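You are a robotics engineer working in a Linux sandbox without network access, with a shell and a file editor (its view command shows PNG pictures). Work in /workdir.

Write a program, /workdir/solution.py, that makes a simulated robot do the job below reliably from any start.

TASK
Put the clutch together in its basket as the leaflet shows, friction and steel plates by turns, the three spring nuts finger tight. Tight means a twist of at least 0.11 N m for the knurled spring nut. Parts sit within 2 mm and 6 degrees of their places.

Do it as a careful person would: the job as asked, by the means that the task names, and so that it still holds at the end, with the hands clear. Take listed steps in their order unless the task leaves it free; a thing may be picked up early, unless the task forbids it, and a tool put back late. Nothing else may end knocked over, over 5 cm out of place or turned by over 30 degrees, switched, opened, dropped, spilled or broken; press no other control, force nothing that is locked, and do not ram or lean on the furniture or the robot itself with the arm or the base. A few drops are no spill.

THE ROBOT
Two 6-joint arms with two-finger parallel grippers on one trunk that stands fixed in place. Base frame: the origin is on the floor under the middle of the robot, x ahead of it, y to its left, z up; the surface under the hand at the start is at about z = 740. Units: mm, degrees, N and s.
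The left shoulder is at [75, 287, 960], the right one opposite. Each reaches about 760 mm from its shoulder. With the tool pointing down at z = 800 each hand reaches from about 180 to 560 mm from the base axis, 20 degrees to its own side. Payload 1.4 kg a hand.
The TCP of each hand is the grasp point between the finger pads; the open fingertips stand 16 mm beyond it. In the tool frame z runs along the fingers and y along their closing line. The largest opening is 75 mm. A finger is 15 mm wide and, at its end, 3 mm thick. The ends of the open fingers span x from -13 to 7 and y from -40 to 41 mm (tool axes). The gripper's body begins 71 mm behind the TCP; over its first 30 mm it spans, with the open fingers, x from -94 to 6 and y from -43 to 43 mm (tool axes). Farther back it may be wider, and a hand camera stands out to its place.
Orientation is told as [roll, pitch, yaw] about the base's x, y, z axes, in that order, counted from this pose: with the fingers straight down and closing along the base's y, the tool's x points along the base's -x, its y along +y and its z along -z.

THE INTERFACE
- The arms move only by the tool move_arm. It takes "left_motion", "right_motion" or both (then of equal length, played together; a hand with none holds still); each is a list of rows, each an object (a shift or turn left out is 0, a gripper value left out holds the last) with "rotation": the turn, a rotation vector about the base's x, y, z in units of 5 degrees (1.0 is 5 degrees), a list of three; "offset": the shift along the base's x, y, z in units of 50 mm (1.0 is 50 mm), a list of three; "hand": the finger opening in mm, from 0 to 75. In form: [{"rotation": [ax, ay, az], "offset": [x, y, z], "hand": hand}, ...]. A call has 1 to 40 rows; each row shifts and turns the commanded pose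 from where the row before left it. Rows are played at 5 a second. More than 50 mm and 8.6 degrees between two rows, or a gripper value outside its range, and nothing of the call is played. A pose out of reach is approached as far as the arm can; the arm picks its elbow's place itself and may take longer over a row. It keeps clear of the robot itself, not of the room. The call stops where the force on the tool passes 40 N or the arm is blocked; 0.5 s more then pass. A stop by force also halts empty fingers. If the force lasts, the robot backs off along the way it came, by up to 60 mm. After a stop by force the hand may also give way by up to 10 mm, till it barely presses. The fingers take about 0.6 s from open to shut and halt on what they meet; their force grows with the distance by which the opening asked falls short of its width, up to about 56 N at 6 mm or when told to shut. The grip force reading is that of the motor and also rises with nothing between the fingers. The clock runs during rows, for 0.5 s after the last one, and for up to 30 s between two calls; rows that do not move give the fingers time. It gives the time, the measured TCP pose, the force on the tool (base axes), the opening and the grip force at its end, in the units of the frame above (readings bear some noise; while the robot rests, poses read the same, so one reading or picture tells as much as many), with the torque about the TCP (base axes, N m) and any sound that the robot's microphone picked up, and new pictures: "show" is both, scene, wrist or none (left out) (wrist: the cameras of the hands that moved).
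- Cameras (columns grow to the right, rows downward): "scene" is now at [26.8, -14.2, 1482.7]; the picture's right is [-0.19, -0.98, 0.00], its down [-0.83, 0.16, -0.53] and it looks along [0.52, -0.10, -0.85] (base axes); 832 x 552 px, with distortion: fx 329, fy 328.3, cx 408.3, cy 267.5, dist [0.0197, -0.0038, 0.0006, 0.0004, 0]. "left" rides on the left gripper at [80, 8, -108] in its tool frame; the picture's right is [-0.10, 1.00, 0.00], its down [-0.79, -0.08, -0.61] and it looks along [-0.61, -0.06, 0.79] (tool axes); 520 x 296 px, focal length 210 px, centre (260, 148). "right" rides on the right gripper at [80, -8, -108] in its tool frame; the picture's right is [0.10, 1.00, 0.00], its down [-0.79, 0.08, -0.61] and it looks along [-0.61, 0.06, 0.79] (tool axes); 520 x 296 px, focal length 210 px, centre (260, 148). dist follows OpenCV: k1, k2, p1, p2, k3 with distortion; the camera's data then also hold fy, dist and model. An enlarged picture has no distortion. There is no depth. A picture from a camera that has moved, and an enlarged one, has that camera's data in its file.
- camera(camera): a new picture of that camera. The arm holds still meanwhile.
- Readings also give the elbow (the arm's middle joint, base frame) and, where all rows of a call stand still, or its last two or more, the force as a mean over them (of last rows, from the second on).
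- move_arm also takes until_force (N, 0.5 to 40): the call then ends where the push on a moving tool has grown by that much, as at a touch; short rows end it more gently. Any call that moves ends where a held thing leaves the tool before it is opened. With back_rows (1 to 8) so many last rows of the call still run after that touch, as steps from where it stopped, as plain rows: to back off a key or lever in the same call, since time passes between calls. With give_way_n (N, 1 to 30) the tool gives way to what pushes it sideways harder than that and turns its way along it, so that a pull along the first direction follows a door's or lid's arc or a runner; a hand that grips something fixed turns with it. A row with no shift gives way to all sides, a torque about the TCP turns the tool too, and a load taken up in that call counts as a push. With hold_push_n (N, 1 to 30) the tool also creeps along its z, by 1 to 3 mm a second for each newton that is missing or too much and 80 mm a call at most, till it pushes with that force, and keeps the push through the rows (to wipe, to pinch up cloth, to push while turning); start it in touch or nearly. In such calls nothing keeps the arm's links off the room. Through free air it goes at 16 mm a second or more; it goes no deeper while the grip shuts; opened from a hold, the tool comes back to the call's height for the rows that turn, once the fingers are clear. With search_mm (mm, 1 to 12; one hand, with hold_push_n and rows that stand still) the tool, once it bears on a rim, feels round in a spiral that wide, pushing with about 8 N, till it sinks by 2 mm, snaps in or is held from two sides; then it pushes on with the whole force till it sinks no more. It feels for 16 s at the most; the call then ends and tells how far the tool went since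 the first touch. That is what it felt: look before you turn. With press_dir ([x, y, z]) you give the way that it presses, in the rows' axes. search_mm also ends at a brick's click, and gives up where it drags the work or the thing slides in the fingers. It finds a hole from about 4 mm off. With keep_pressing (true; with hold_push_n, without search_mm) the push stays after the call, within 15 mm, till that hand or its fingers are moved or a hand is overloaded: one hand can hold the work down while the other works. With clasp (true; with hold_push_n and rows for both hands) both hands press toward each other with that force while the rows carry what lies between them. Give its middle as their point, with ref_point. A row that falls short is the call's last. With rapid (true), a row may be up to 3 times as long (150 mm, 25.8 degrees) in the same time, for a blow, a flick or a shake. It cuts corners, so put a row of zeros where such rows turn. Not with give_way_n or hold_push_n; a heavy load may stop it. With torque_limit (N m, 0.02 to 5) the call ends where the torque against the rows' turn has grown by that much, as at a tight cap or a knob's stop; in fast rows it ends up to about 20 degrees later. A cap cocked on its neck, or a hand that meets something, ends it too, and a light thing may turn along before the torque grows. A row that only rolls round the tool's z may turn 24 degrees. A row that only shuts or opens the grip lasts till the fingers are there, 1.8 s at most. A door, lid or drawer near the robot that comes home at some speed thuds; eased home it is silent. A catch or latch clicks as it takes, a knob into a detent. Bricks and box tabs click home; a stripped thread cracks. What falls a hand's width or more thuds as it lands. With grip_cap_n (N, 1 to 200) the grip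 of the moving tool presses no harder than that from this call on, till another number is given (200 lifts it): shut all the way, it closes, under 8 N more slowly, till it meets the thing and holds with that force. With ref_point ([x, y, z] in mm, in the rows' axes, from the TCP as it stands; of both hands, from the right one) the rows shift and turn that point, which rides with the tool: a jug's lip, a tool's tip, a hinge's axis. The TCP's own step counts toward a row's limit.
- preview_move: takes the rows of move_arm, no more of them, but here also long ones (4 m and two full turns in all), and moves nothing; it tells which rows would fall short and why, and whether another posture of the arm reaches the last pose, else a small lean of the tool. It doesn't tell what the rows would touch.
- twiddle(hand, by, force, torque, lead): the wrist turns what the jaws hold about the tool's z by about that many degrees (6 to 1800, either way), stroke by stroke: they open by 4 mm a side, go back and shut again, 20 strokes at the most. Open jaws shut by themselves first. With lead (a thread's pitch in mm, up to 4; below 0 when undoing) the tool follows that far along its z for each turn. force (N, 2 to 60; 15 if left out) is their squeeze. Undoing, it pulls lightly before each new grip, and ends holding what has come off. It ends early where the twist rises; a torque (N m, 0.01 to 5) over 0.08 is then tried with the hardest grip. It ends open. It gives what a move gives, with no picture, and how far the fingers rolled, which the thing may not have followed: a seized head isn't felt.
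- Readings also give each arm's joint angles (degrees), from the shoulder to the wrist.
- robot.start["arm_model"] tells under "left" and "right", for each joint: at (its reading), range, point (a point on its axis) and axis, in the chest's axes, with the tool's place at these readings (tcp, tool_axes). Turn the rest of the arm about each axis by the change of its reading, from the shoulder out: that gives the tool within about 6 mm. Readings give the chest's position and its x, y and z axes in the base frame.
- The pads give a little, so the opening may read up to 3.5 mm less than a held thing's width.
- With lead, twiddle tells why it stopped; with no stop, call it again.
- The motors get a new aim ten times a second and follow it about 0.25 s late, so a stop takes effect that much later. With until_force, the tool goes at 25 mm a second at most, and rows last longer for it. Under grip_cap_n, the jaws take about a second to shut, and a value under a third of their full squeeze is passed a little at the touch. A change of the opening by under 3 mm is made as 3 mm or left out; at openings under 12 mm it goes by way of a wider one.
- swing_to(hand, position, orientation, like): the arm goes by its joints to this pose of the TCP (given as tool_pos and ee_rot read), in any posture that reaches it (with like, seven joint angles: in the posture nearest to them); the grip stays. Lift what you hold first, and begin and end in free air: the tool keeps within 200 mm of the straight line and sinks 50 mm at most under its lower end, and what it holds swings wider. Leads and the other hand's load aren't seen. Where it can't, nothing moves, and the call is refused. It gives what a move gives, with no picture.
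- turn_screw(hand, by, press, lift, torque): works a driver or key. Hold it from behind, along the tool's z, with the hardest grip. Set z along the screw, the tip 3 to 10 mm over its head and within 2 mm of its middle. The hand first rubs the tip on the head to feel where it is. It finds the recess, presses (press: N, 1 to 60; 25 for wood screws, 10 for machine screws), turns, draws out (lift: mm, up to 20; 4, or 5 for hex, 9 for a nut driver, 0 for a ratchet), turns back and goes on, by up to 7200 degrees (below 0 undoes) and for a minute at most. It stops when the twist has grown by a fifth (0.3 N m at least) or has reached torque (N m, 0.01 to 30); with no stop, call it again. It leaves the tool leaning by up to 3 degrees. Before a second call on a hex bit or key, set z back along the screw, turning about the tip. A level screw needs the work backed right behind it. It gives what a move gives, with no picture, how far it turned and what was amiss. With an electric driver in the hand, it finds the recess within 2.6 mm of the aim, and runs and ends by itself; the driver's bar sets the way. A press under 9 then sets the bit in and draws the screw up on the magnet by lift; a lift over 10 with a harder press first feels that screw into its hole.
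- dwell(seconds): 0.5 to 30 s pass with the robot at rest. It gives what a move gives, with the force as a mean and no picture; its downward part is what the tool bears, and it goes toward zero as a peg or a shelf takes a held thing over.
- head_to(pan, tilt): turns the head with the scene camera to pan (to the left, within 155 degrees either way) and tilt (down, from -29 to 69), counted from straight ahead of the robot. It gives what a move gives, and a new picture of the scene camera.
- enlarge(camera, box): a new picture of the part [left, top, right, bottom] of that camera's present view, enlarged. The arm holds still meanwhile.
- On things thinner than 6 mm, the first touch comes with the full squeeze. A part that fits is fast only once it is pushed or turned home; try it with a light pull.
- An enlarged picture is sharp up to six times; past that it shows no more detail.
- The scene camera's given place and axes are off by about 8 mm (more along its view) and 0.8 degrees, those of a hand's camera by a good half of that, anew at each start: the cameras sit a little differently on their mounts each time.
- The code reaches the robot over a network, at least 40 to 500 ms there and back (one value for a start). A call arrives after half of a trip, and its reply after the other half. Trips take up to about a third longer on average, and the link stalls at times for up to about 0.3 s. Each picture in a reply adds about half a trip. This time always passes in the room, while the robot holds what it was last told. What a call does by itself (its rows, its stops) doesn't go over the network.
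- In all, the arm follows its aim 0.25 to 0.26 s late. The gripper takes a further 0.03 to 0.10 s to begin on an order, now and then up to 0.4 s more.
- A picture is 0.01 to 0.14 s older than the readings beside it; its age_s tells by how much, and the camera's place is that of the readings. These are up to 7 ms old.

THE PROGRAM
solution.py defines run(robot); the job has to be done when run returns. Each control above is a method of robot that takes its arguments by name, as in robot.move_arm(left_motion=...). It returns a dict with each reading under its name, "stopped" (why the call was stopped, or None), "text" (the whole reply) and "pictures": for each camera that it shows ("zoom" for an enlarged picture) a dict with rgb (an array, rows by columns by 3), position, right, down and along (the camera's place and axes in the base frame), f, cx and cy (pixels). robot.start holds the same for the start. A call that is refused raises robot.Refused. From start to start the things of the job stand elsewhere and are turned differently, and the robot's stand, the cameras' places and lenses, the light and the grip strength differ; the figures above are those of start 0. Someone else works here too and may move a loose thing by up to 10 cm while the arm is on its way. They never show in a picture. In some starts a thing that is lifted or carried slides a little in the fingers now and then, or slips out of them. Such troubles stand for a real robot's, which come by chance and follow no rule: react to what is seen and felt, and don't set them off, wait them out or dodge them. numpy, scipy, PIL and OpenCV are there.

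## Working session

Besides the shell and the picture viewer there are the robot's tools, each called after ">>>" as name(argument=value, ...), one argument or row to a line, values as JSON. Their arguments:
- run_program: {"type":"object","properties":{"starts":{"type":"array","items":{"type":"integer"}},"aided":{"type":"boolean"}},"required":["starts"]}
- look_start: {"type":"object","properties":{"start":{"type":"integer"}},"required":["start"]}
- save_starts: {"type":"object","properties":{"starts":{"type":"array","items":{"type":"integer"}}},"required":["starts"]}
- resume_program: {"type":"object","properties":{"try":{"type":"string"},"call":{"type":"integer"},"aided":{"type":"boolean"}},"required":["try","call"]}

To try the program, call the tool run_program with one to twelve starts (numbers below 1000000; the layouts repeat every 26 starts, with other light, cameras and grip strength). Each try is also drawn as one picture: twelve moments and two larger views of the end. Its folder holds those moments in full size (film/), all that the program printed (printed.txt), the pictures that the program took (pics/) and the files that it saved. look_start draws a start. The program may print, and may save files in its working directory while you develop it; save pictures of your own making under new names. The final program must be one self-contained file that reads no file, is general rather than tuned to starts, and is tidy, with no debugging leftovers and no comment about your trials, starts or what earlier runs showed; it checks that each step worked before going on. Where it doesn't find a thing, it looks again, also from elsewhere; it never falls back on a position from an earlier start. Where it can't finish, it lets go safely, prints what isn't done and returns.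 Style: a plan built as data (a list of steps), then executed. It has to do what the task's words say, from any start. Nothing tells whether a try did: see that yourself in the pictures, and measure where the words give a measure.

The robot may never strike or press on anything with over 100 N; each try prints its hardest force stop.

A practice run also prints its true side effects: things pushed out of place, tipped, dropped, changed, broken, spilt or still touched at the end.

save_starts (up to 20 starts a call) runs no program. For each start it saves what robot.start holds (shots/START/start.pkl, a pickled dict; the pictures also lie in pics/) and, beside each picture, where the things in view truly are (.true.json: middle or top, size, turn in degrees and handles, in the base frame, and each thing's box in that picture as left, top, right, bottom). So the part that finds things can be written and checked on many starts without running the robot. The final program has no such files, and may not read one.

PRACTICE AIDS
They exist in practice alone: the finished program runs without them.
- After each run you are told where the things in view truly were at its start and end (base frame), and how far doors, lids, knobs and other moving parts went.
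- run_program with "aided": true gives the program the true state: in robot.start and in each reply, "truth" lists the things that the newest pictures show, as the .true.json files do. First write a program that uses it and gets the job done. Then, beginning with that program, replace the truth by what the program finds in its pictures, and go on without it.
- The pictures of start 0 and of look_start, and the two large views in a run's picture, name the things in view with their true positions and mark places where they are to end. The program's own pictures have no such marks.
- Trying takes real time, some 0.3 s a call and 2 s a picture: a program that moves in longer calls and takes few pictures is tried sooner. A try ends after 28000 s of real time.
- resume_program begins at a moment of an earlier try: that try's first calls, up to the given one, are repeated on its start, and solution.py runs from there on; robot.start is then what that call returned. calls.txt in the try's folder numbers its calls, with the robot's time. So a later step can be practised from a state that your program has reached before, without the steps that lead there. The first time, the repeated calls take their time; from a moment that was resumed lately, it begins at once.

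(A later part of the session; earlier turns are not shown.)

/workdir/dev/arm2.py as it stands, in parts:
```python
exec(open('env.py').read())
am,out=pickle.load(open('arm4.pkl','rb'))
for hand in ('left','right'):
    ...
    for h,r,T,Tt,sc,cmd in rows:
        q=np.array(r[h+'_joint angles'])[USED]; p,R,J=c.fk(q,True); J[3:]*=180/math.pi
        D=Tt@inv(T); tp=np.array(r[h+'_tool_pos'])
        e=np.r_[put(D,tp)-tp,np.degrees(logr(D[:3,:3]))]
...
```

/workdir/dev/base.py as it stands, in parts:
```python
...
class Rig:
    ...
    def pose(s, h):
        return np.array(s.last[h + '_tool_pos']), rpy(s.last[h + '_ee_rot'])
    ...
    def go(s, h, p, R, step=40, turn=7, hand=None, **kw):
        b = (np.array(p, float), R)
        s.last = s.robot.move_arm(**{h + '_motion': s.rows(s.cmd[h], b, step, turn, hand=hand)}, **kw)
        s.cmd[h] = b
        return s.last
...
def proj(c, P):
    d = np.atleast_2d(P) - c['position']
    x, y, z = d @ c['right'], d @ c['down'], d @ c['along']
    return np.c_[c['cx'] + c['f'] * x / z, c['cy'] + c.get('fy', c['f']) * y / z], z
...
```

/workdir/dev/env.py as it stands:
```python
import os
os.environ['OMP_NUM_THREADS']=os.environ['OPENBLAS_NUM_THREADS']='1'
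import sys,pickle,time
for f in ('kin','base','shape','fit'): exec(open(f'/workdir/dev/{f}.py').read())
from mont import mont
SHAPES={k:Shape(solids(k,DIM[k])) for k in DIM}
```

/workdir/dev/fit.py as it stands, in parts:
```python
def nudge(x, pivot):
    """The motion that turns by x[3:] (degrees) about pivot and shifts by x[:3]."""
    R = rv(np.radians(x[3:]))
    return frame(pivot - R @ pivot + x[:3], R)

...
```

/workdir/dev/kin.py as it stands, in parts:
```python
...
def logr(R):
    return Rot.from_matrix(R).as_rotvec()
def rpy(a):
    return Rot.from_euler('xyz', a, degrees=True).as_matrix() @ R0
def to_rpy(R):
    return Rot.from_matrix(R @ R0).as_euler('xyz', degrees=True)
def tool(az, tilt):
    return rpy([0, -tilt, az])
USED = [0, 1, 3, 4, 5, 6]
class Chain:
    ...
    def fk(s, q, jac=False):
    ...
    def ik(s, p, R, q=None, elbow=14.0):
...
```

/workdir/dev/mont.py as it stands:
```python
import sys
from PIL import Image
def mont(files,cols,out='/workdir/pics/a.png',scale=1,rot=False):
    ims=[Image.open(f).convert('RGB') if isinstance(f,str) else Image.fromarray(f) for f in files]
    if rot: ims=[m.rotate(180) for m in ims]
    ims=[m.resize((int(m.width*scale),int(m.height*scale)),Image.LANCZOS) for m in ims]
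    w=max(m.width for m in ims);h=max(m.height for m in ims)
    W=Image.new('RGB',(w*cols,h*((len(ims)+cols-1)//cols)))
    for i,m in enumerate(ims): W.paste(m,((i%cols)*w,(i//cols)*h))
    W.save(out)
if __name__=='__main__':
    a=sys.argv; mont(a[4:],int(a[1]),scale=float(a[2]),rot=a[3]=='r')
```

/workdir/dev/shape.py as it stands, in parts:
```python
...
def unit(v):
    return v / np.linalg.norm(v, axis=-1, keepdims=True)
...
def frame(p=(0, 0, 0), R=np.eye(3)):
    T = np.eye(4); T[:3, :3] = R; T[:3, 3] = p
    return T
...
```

```bash
cd /workdir/dev; cat > m2.py <<'E'
exec(open('env.py').read())
D='/workdir/runs/007_start4/'
ims=[]
for n in ('y0','x0','x18'):
    c=pickle.load(open(D+n+'.pkl','rb'));p,R=pickle.load(open(D+n+'p.pkl','rb'))
    p=p+[-3,7-21,0]
    a=np.arange(-105*4,35*4)/4 if n[0]=='y' else np.arange(-70*4,70*4)/4; z=np.arange(-100*4,40*4)/4
    A,Z=np.meshgrid(a,z)
    W=p+A[...,None]*R[:,0 if n[0]=='y' else 1]+Z[...,None]*R[:,2]
    uv=proj(c,W.reshape(-1,3))[0].reshape(*A.shape,2).astype('f4')
    im=cv2.remap(c['rgb'],uv[...,0],uv[...,1],cv2.INTER_CUBIC); im=(255*(im/255.)**.55).astype('u1')
    for i in np.flatnonzero(a%10==0):
        for j in np.flatnonzero(z%10==0): cv2.circle(im,(int(i),int(j)),1,(255,0,0) if a[i]==0 or z[j]==0 else (0,255,255),-1)
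    ims.append(im)
mont(ims,3)
am,L=pickle.load(open(D+'j.pkl','rb'));c=Chain(am['left'],np.array([0,0,960.]))
for j in range(6):
    l=[x for x in L if x[0]==j]
    J=c.fk(l[0][1],True)[2]
    print(j,'lever',np.linalg.norm(J[:3,j]).round(1),'err',' '.join('%d'%round(100*(x[1][j]-x[3][j])) for x in l))
    print('   tcp',' '.join('%.1f'%((b[4][0]-a[4][0])@unit(J[:3,j])) for a,b in zip(l,l[1:])))
E
python3 m2.py
```

```text
0 lever 10.0 err 23 43 33 43 33 33 33 33 33 33 23 33 23 13 23 23 13 13 13 3 3 -7 -17 -17 -17 -17 -17 -27 -27 -27 -17 -17 -27 -27 -17 -17 -17 -27 -17 -17 -17 -7 -12 -17 -22 -27 -32 -17 -22 -17 -22 -27 -32 -37 -27 -17 -7 -7
   tcp 2.4 6.7 4.1 1.7 1.1 0.8 1.0 1.7 0.9 2.0 -0.2 1.8 1.1 0.0 1.2 -0.1 -0.4 -1.0 -0.1 -0.5 -0.6 -0.3 -0.6 -0.6 -1.6 -0.6 -0.6 -1.2 -1.4 -1.6 -0.6 -0.1 -1.6 -2.1 -0.7 -1.3 -0.1 -1.8 -0.4 -1.1 -1.7 0.0 -0.4 -0.3 0.0 -0.1 -1.5 -0.4 -0.4 0.0 -0.2 -0.2 -0.1 0.0 0.3 0.1 0.7
1 lever 9.7 err 95 55 85 65 75 85 95 85 95 95 95 105 115 105 95 105 95 85 75 65 55 45 45 25 15 5 -5 -15 -25 -25 -35 -55 -55 -65 -75 -85 -95 -105 -115 -115 -105 -115 -120 -125 -130 -135 -110 -125 -130 -125 -130 -145 -140 -125 -105 -95 -85 -75
   tcp 8.8 1.0 6.8 0.0 0.2 0.1 1.5 0.4 0.8 1.2 0.4 1.4 1.4 1.9 0.5 -0.1 -0.1 0.0 0.1 -0.1 -0.0 -0.9 0.3 0.1 -0.2 0.0 0.1 0.1 -0.4 0.1 0.1 0.0 -0.2 -1.0 0.4 -0.2 0.2 -0.2 -1.2 -1.4 -0.1 0.0 0.3 0.0 0.0 -3.1 0.4 0.0 -0.3 0.1 0.0 -0.2 -2.3 -0.7 0.2 0.1 0.2
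2 lever 7.9 err 41 81 71 91 91 91 41 41 51 51 71 41 11 21 11 21 11 51 41 41 31 21 11 1 1 11 21 11 1 1 21 11 1 11 1 11 1 -9 1 -9 -19 -19 -14 -19 -24 -29 -34 -39 -44 -19 -14 -19 -24 -19 -9 11 11 21
   tcp 0.9 4.0 2.4 0.9 1.4 3.7 2.5 -0.5 -0.4 0.2 2.1 2.1 -0.2 1.4 1.3 -0.2 -3.3 -0.2 0.2 -0.3 -2.5 0.3 -0.2 -0.1 -2.3 -0.6 -0.2 -0.2 -0.2 -3.7 0.4 0.1 -1.1 -0.1 -1.2 -0.2 -0.4 -1.7 -0.1 -0.1 -2.6 0.2 -0.1 0.1 -0.1 -0.1 0.1 -0.5 -1.9 -0.4 0.0 0.0 -1.6 0.7 -0.2 0.1 0.8
3 lever 4.3 err 15 65 55 25 45 55 25 35 45 55 15 25 35 45 -5 5 -5 -35 -45 -55 -65 -75 -85 -95 -45 -55 -65 -75 -85 -95 -55 -75 -85 -95 -105 -35 -45 -55 -65 -75 -55 -65 -70 -75 -80 -85 -90 -45 -50 -55 -60 -65 -70 -75 -65 -55 -45 -35
   tcp 0.2 1.6 2.7 -0.1 0.0 1.9 -0.1 0.0 0.0 2.2 -0.1 0.0 -0.0 2.6 -0.1 0.0 0.4 0.0 -0.1 -0.0 -2.5 0.3 0.0 -2.6 0.0 0.0 0.0 0.1 -0.0 -2.1 0.2 -0.0 0.1 0.0 -1.1 -0.1 0.0 0.0 0.1 -1.1 0.0 -0.0 0.0 0.0 -1.1 -0.1 -2.0 0.2 0.0 0.0 -0.0 0.0 0.0 0.0 0.0 -0.1 0.0
4 lever 2.9 err 52 62 72 62 82 52 62 72 82 62 72 82 92 72 82 52 42 32 22 12 2 2 -8 -18 -28 -28 -48 -58 -68 -8 -18 -28 -38 -48 -58 -28 -48 -58 -68 -28 -38 -48 -53 -58 -63 -68 -73 -48 -53 -58 -63 -68 -73 -78 -68 -58 -38 -38
   tcp 1.0 1.3 1.9 0.1 0.2 0.2 0.5 0.0 0.4 -0.0 0.0 0.0 1.1 -0.2 0.6 0.2 0.0 0.0 0.3 0.0 0.0 -0.4 -0.1 -0.4 0.1 0.0 -0.7 -0.3 0.1 -1.1 0.0 0.1 -0.5 -0.1 0.3 -0.3 0.0 -0.1 -2.1 -0.1 0.0 0.0 0.0 0.0 -0.4 -0.0 -0.7 0.6 0.0 0.0 -0.5 0.0 0.0 0.0 0.4 1.0 -0.4
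5 lever 0.8 err 42 52 22 32 42 52 32 42 52 62 32 42 52 62 22 32 22 12 2 -8 2 -8 -18 -28 -28 -38 -48 -58 -68 -78 -38 -48 -58 -68 -78 -88 -28 -38 -48 -58 -68 -68 -73 -78 -83 -48 -53 -58 -43 -48 -53 -58 -63 -68 -58 -48 -38 -28
   tcp -0.7 1.5 0.8 -0.6 0.3 0.1 0.1 0.2 0.0 0.2 0.0 0.0 -0.0 -0.1 0.3 0.0 -0.4 0.0 0.0 -0.0 0.2 -0.0 0.0 0.4 -0.0 0.0 0.0 0.0 0.0 -0.5 0.1 0.0 0.0 0.0 0.0 -0.1 0.0 0.0 0.0 0.0 -0.9 0.2 0.0 0.0 1.3 -1.2 0.0 -0.2 0.0 -0.0 0.0 0.0 0.0 0.0 0.0 0.0 0.0
```

View /workdir/pics/a.png

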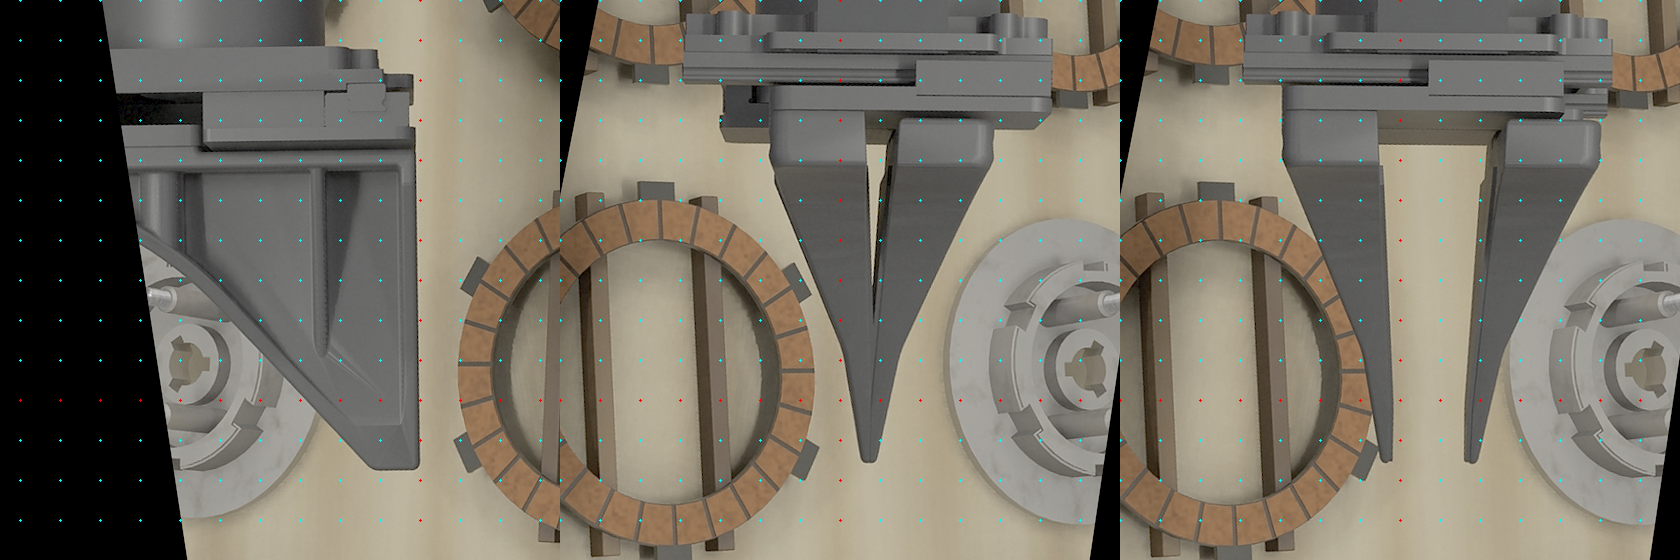

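```bash
cd /workdir; cat > dev/e5.py <<'E'
def run(robot):
    g = Rig(robot); h='left'; c=g.chain[h]
    P=np.array([570,40,880.]);R=tool(-27,40)
    g.go('right',[250,-500,1000],tool(-20,0))
    g.last=robot.swing_to(hand=h,position=list(P),orientation=list(to_rpy(R))); g.cmd[h]=(P,R)
    def play(qs):
        rows=[]
        for q in qs:
            b=c.fk(q); rows+=g.rows(g.cmd[h],b,49,8.5); g.cmd[h]=b
        g.last=robot.move_arm(left_motion=rows)
    q0=c.ik(P,R)[0]; q=q0.copy()
    out=open('log.txt','w')
    DB=np.array([.3,1.1,.5,.7,.75,.65])
    def meas():
        return c.ik(*g.pose(h),q0)[0]
    off=g.q(h)-meas()
    for j in range(5):
        J=c.fk(q0,True)[2]; u=J[:3,j]/np.linalg.norm(J[:3,j])
        e=np.eye(6)[j]
        play([q+e*3,q+e*3,q]);a=(q-g.q(h))[j];play([q-e*3,q-e*3,q]);b=(q-g.q(h))[j]
        bias=(a+b)/2; print('joint',j,'band',a,b,file=out)
        for amp in (.8,1,1.2,1.4,1.7,2,2.5,3):
            res=[]
            for s in (1,1,1,-1,-1,-1):
                q[j]=g.q(h)[j]+bias; p0=g.pose(h)[0]
                play([q,q+e*s*amp*DB[j],q]); d=g.pose(h)[0]-p0
                res.append('%5.1f(%.1f)'%(d@u,np.linalg.norm(d-u*(d@u))))
            print(amp,*res,file=out)
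    back=np.array([1.2,-3,-2,2.5,2.5,2.5])
    for n in (1,3):
      for k in range(8):
        play([q0+back,q0+back]+[q0+back*(1-(i+1)/n) for i in range(n)])
        print(n,g.pose(h)[0],g.q(h)-q0,file=out)
    out.close()
E
cat dev/kin.py dev/base.py dev/e5.py > solution.py
```

```text
(no output)
```

>>> run_program(
  starts=[4],
)

```text
start 4: the program ran to its end; ended at 322 s after 268 calls; force stops 0; side effects: none; picture: runs/008_start4/film.png
truly, at the start (base frame, mm): clutch hub middle [580.0, 55.0, 775.0], turned -90.0 degrees; friction plate middle [580.0, 205.0, 760.0], turned -90.0 degrees; steel clutch plate middle [580.0, -255.0, 759.0], turned -90.0 degrees; friction plate middle [415.0, 205.0, 760.0], turned -90.0 degrees; steel clutch plate middle [580.0, -405.0, 759.0], turned -90.0 degrees; friction plate middle [415.0, 55.0, 760.0], turned -90.0 degrees; pressure plate middle [382.0, -440.0, 759.0], turned -172.0 degrees; clutch spring middle [450.0, -190.0, 759.0], turned -90.0 degrees; clutch spring middle [488.0, -225.0, 759.0], turned -79.0 degrees; clutch spring middle [453.0, -277.0, 759.0], turned 37.0 degrees; knurled spring nut middle [428.0, -152.0, 755.0], turned -176.0 degrees; knurled spring nut middle [411.0, -255.0, 755.0], turned 87.0 degrees; knurled spring nut middle [343.0, -313.0, 755.0], turned 14.0 degrees; clutch parts board middle [495.0, -100.0, 749.0], turned -90.0 degrees; clutch basket middle [565.0, -100.0, 778.0], turned -90.0 degrees
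truly, at the end (base frame, mm): clutch hub middle [580.0, 55.0, 775.0], turned -90.0 degrees; friction plate middle [580.0, 205.0, 760.0], turned -90.0 degrees; steel clutch plate middle [580.0, -255.0, 759.0], turned -90.0 degrees; friction plate middle [415.0, 205.0, 760.0], turned -90.0 degrees; steel clutch plate middle [580.0, -405.0, 759.0], turned -90.0 degrees; friction plate middle [415.0, 55.0, 760.0], turned -90.0 degrees; pressure plate middle [382.0, -440.0, 759.0], turned -172.0 degrees; clutch spring middle [450.0, -190.0, 759.0], turned -90.0 degrees; clutch spring middle [488.0, -225.0, 759.0], turned -79.0 degrees; clutch spring middle [453.0, -277.0, 759.0], turned 37.0 degrees; knurled spring nut middle [428.0, -152.0, 755.0], turned -176.0 degrees; knurled spring nut middle [411.0, -255.0, 755.0], turned 87.0 degrees; knurled spring nut middle [343.0, -313.0, 755.0], turned 14.0 degrees; clutch basket middle [565.0, -100.0, 778.0], turned -90.0 degrees; clutch parts board middle [495.0, -100.0, 749.0], turned -90.0 degrees
```

```bash
cd /workdir; cat runs/008_start4/log.txt
```

```text
joint 0 band -0.0693830062035552 0.13061699379644764
0.8  -0.3(0.4)  -1.0(0.2)  -0.2(0.1)  -0.1(0.2)   0.0(0.3)   0.3(0.0)
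1  -0.3(0.3)  -0.4(0.1)   0.1(0.1)   0.3(0.3)   0.0(0.0)  -0.2(0.2)
1.2  -0.1(0.2)  -0.4(0.3)  -0.2(0.3)  -0.2(0.6)  -0.2(0.4)   1.1(0.2)
1.4   0.1(0.4)   0.2(0.0)  -0.8(0.1)   0.5(0.1)  -0.4(0.2)  -0.9(0.2)
1.7  -0.2(0.1)   0.2(0.1)  -0.9(0.5)  -0.8(0.8)  -1.0(0.4)   0.3(0.2)
2  -0.8(0.1)   0.2(0.5)   0.6(0.1)  -0.0(0.4)  -1.0(0.4)  -0.7(0.1)
2.5   0.0(0.1)  -0.1(0.2)   0.1(0.2)  -1.5(0.3)  -0.2(0.1)  -2.5(0.4)
3  -0.4(0.1)   0.4(0.3)   0.9(0.2)  -0.9(0.1)  -1.0(0.2)  -1.6(0.1)
joint 1 band -1.3495124249718558 1.1504875750281442
0.8  -0.8(1.7)  -0.2(0.5)   0.3(0.7)  -0.0(0.4)  -0.3(0.3)  -0.3(0.4)
1  -0.7(0.8)  -0.2(0.4)   0.1(0.4)   0.8(0.5)   0.2(0.3)   0.3(0.2)
1.2   0.2(0.4)  -0.1(0.5)  -1.5(0.7)  -0.6(0.5)   0.3(0.5)  -0.1(0.1)
1.4   2.5(0.7)   0.0(0.8)   1.5(1.2)  -0.5(0.7)   1.5(0.9)  -1.0(1.6)
1.7   3.8(1.0)   2.5(0.3)   0.7(1.3)  -2.0(0.9)  -2.2(0.8)   0.0(0.3)
2   3.9(1.4)   3.4(0.2)   3.0(0.9)  -5.0(0.8)  -3.5(0.7)  -3.2(0.5)
2.5   5.7(0.4)   8.4(0.4)   8.5(0.6)  -9.9(0.3)  -6.2(1.6)  -3.7(1.4)
3  11.7(2.8)   8.4(1.1)   8.6(0.7)  -8.2(1.3)  -7.7(1.3)  -9.3(2.5)
joint 2 band -0.29367941732699876 0.5063205826729984
0.8   3.7(0.8)   1.5(1.0)   0.9(1.3)  -0.8(0.9)   0.4(0.3)   0.5(0.7)
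1   0.4(0.7)  -0.5(0.7)   5.2(0.6)   0.4(0.4)   0.4(1.1)   0.4(0.4)
1.2   3.4(0.8)   3.6(0.8)   3.5(0.5)   0.4(0.9)   1.4(0.9)  -0.1(0.2)
1.4   1.1(0.3)   1.9(0.5)   1.8(0.6)   0.3(1.2)   0.5(0.4)   0.3(0.5)
1.7   6.5(0.5)   5.7(1.1)   7.4(0.8)   1.6(0.7)  -0.0(1.2)   0.1(1.2)
2   3.2(0.1)   5.8(1.4)   4.7(0.6)   0.3(1.6)   1.1(1.2)   0.5(0.3)
2.5   4.1(1.1)   2.8(0.2)   1.5(0.3)  -0.4(0.8)  -2.6(1.0)  -2.9(0.4)
3   4.7(0.9)   5.1(1.1)   3.5(0.2)  -2.6(0.3)  -1.6(0.5)  -1.2(0.4)
joint 3 band -0.2532720993559501 1.146727900644052
0.8   0.1(0.2)   2.0(0.4)   1.0(0.6)   0.5(0.8)   1.5(0.7)  -0.2(0.5)
1   1.5(0.2)   1.0(0.7)   1.2(0.6)   1.5(0.1)  -0.1(1.2)  -0.1(1.8)
1.2   2.1(0.4)   2.2(1.3)   1.7(1.2)   0.3(0.3)   0.0(0.4)  -1.3(0.7)
1.4   1.5(0.3)   2.4(0.9)   2.6(0.5)   0.3(0.4)  -0.1(0.3)  -0.3(0.3)
1.7   2.2(0.7)   2.3(0.6)   2.0(0.5)  -0.6(0.1)   0.1(0.7)   0.1(1.2)
2   3.9(0.9)   3.9(1.2)   1.1(0.5)  -1.9(0.7)   1.3(1.1)  -0.5(0.7)
2.5   2.7(1.3)   2.8(1.4)   3.6(1.3)   1.8(0.4)  -0.7(0.2)  -0.4(0.2)
3   3.5(1.4)   3.0(1.4)   3.7(1.8)  -0.1(0.6)  -0.8(0.8)   0.1(0.6)
joint 4 band -0.584349359063566 0.3156506409364255
0.8  -0.4(0.3)   0.3(0.0)  -0.0(0.1)  -0.1(0.0)  -1.0(0.1)  -0.4(0.0)
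1   0.1(0.0)   0.4(0.0)   0.3(0.0)   0.8(0.4)  -0.2(0.4)  -2.0(0.6)
1.2   0.8(0.6)   0.8(0.2)  -0.2(0.1)   0.1(0.2)   0.5(0.0)  -0.8(0.1)
1.4  -0.1(0.1)   0.2(0.1)  -0.2(0.1)  -0.0(0.1)  -0.9(0.5)   0.9(0.1)
1.7  -0.1(0.4)   0.4(0.5)   0.9(1.6)  -1.7(0.8)  -0.5(0.2)  -2.0(0.5)
2  -0.1(0.2)   1.2(0.5)   0.8(1.0)  -1.1(0.4)  -2.7(0.3)  -1.6(0.1)
2.5   1.3(0.2)  -0.0(0.2)   0.5(0.2)  -1.8(0.3)  -1.0(1.6)  -2.6(1.0)
3   3.1(0.3)   0.8(0.3)   0.4(0.0)  -2.8(0.1)  -1.1(0.3)  -2.6(0.3)
1 [570.9  35.6 895.5] [ 0.37 -1.45 -0.21  0.05  0.18  0.28]
1 [569.8  36.6 892.4] [ 0.37 -1.15 -0.31  0.35  0.48  0.28]
1 [570.   35.4 894.1] [ 0.47 -1.45 -0.11 -0.05  0.38  0.48]
1 [570.6  37.9 891.6] [ 0.27 -1.25  0.19 -0.15  0.38  0.18]
1 [572.6  37.  893.7] [ 0.17 -1.35 -0.01 -0.65  0.18  0.28]
1 [571.6  37.5 892.7] [ 0.27 -1.35  0.29 -0.65  0.48  0.18]
1 [569.7  38.1 892.9] [ 0.17 -1.45  0.09  0.25  0.18  0.18]
1 [570.8  36.1 894.6] [ 0.27 -1.45 -0.11 -0.15  0.18  0.38]
3 [570.6  37.6 892.8] [ 0.17 -1.25 -0.21  0.25  0.18  0.38]
3 [571.7  38.4 892.7] [ 0.17 -1.05 -0.51  0.35  0.48  0.68]
3 [571.5  38.3 893.2] [ 0.07 -1.05 -0.81  0.75  0.18  0.38]
3 [570.7  37.6 892.2] [ 0.27 -1.05 -0.41  0.45  0.68  0.78]
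3 [570.8  37.5 892.9] [ 0.27 -1.15 -0.41  0.35  0.68  0.48]
3 [570.2  38.  891.2] [ 0.27 -1.05 -0.21  0.35  0.38  0.48]
3 [572.   36.5 894.3] [ 0.27 -0.95 -1.01  0.55  0.48  0.38]
3 [572.   39.2 892.1] [-0.03 -1.05 -0.31  0.15  0.18  0.48]
```

```bash
cd /workdir/dev; cat > arm3.py <<'E'
exec(open('env.py').read())
from scipy.optimize import least_squares
import copy
am,out=pickle.load(open('arm4.pkl','rb'))
SIG={'off':[2.5]*6,'base':[8,8,8,.7,.7,.7],'mount':[4,4,4,.6,.6,.6],'tool':[0,0,0,2,2,2],'sag':[0,.5,.5,.5,.3,0],'lash':[.15]*6,'len':[3]*18,'gain':[.5]*6,'ax':[.01]*18}
for hand in ('left','right'):
  c=Chain(am[hand],np.array([0,0,960.]))
  rows=[o for o in out if o[0]==hand and o[4]>0.5]
  pre=[]
  for h,r,T,Tt,sc,cmd in rows:
    q=c.ik(np.array(r[h+'_tool_pos']),rpy(r[h+'_ee_rot']),np.array(r[h+'_joint angles'])[USED])[0]
    p,R,J=c.fk(q,True);g=R@np.array([-44,0,-130.])
    pre.append((q,np.tanh((c.ik(*cmd,q)[0]-q)/.2),(J[2]+np.cross(J[3:].T,g)[:,2])/5,inv(frame(p,R))@T,Tt))
  for terms in (['off','mount','sag','lash'],['off','mount','sag','lash','base'],['off','mount','sag','lash','len'],['off','mount','sag','lash','gain'],['off','mount','sag','lash','tool'],['off','mount','sag','lash','base','len','ax','gain']):
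    def res(z):
        d={k:np.zeros(len(v)) for k,v in SIG.items()};i=0
        for t in terms: d[t]=z[i:i+len(SIG[t])]*SIG[t];i+=len(SIG[t])
        c2=copy.copy(c);dl=np.cumsum(d['len'].reshape(6,3),0);c2.pt=c.pt+np.vstack([[0,0,0],dl[:5]]);c2.tcp=c.tcp+dl[5];c2.ax=unit(c.ax+d['ax'].reshape(6,3))
        E=[]
        for q,s,g,M,Tt in pre:
            T=nudge(d['base'],c.pt[0])@frame(*c2.fk(q+d['off']+d['sag']*g+d['lash']*s+d['gain']*(q-c.at)/100))@nudge(d['tool'],np.zeros(3))@nudge(d['mount'],M[:3,3])@M
            tp=(Tt@inv(M))[:3,3];D=T@inv(Tt)
            E.append(np.r_[put(D,tp)-tp,np.degrees(logr(D[:3,:3]))])
        res.E=np.array(E);res.d=d
        return np.r_[(res.E*[2,2,2,10,10,10]).ravel(),z]
    x=least_squares(res,np.zeros(sum(len(SIG[t]) for t in terms))).x;res(x)
    print(hand,terms[4:],res.E.std(0))
    if terms[-1]=='base' or len(terms)==4: print('    ',{t:res.d[t] for t in terms})
E
python3 arm3.py
```

```text
left [] [0.35 0.7  0.63 0.2  0.11 0.12]
     {'off': array([-0.14, -0.32, -0.63,  0.51,  0.15, -0.47]), 'mount': array([ 3.73,  2.12, -2.13,  0.19, -0.23, -0.07]), 'sag': array([ 0.  , -0.36, -0.78, -0.85,  0.02,  0.  ]), 'lash': array([-0.2 , -0.07,  0.03, -0.08, -0.11, -0.08])}
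left ['base'] [0.27 0.44 0.32 0.08 0.1  0.08]
     {'off': array([-0.05,  0.46,  0.27,  0.22, -0.26, -0.15]), 'mount': array([ 4.15,  2.38, -4.24,  0.35,  0.  , -0.1 ]), 'sag': array([ 0.  , -0.21, -0.37, -0.41, -0.04, -0.  ]), 'lash': array([-0.19, -0.03, -0.02, -0.06, -0.11, -0.06]), 'base': array([ 3.32,  0.1 , -2.01,  0.07, -1.17,  0.  ])}
left ['len'] [0.31 0.66 0.39 0.19 0.11 0.12]
left ['gain'] [0.28 0.65 0.56 0.2  0.11 0.13]
left ['tool'] [0.35 0.7  0.63 0.2  0.11 0.12]
left ['base', 'len', 'ax', 'gain'] [0.25 0.41 0.26 0.07 0.1  0.06]
right [] [1.54 4.87 1.14 0.28 0.26 0.19]
     {'off': array([-0.77,  4.31, -8.15,  6.72, -1.84, -4.  ]), 'mount': array([ 4.89, -5.75,  1.31,  0.1 , -0.57, -0.08]), 'sag': array([-0.  ,  0.92, -3.41, -0.7 ,  0.35, -0.  ]), 'lash': array([-0.31, -0.06, -0.01, -0.08, -0.46, -0.24])}
right ['base'] [0.87 0.93 1.12 0.12 0.21 0.2 ]
     {'off': array([-0.2 , -1.41, -2.24,  7.88, -1.77, -3.51]), 'mount': array([ 8.22, -3.02, -3.64,  0.26, -0.42, -0.11]), 'sag': array([ 0.  , -0.85,  0.06,  1.07, -0.11,  0.  ]), 'lash': array([-0.17, -0.02,  0.03, -0.07, -0.18, -0.14]), 'base': array([ 18.96,  -2.57, -15.39,  -0.04,  -0.35,  -0.02])}
right ['len'] [1.29 2.79 0.74 0.35 0.26 0.2 ]
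right ['gain'] [0.86 1.96 1.03 0.2  0.17 0.48]
right ['tool'] [1.54 4.87 1.14 0.28 0.26 0.19]
right ['base', 'len', 'ax', 'gain'] [0.66 0.8  0.72 0.1  0.15 0.11]
```

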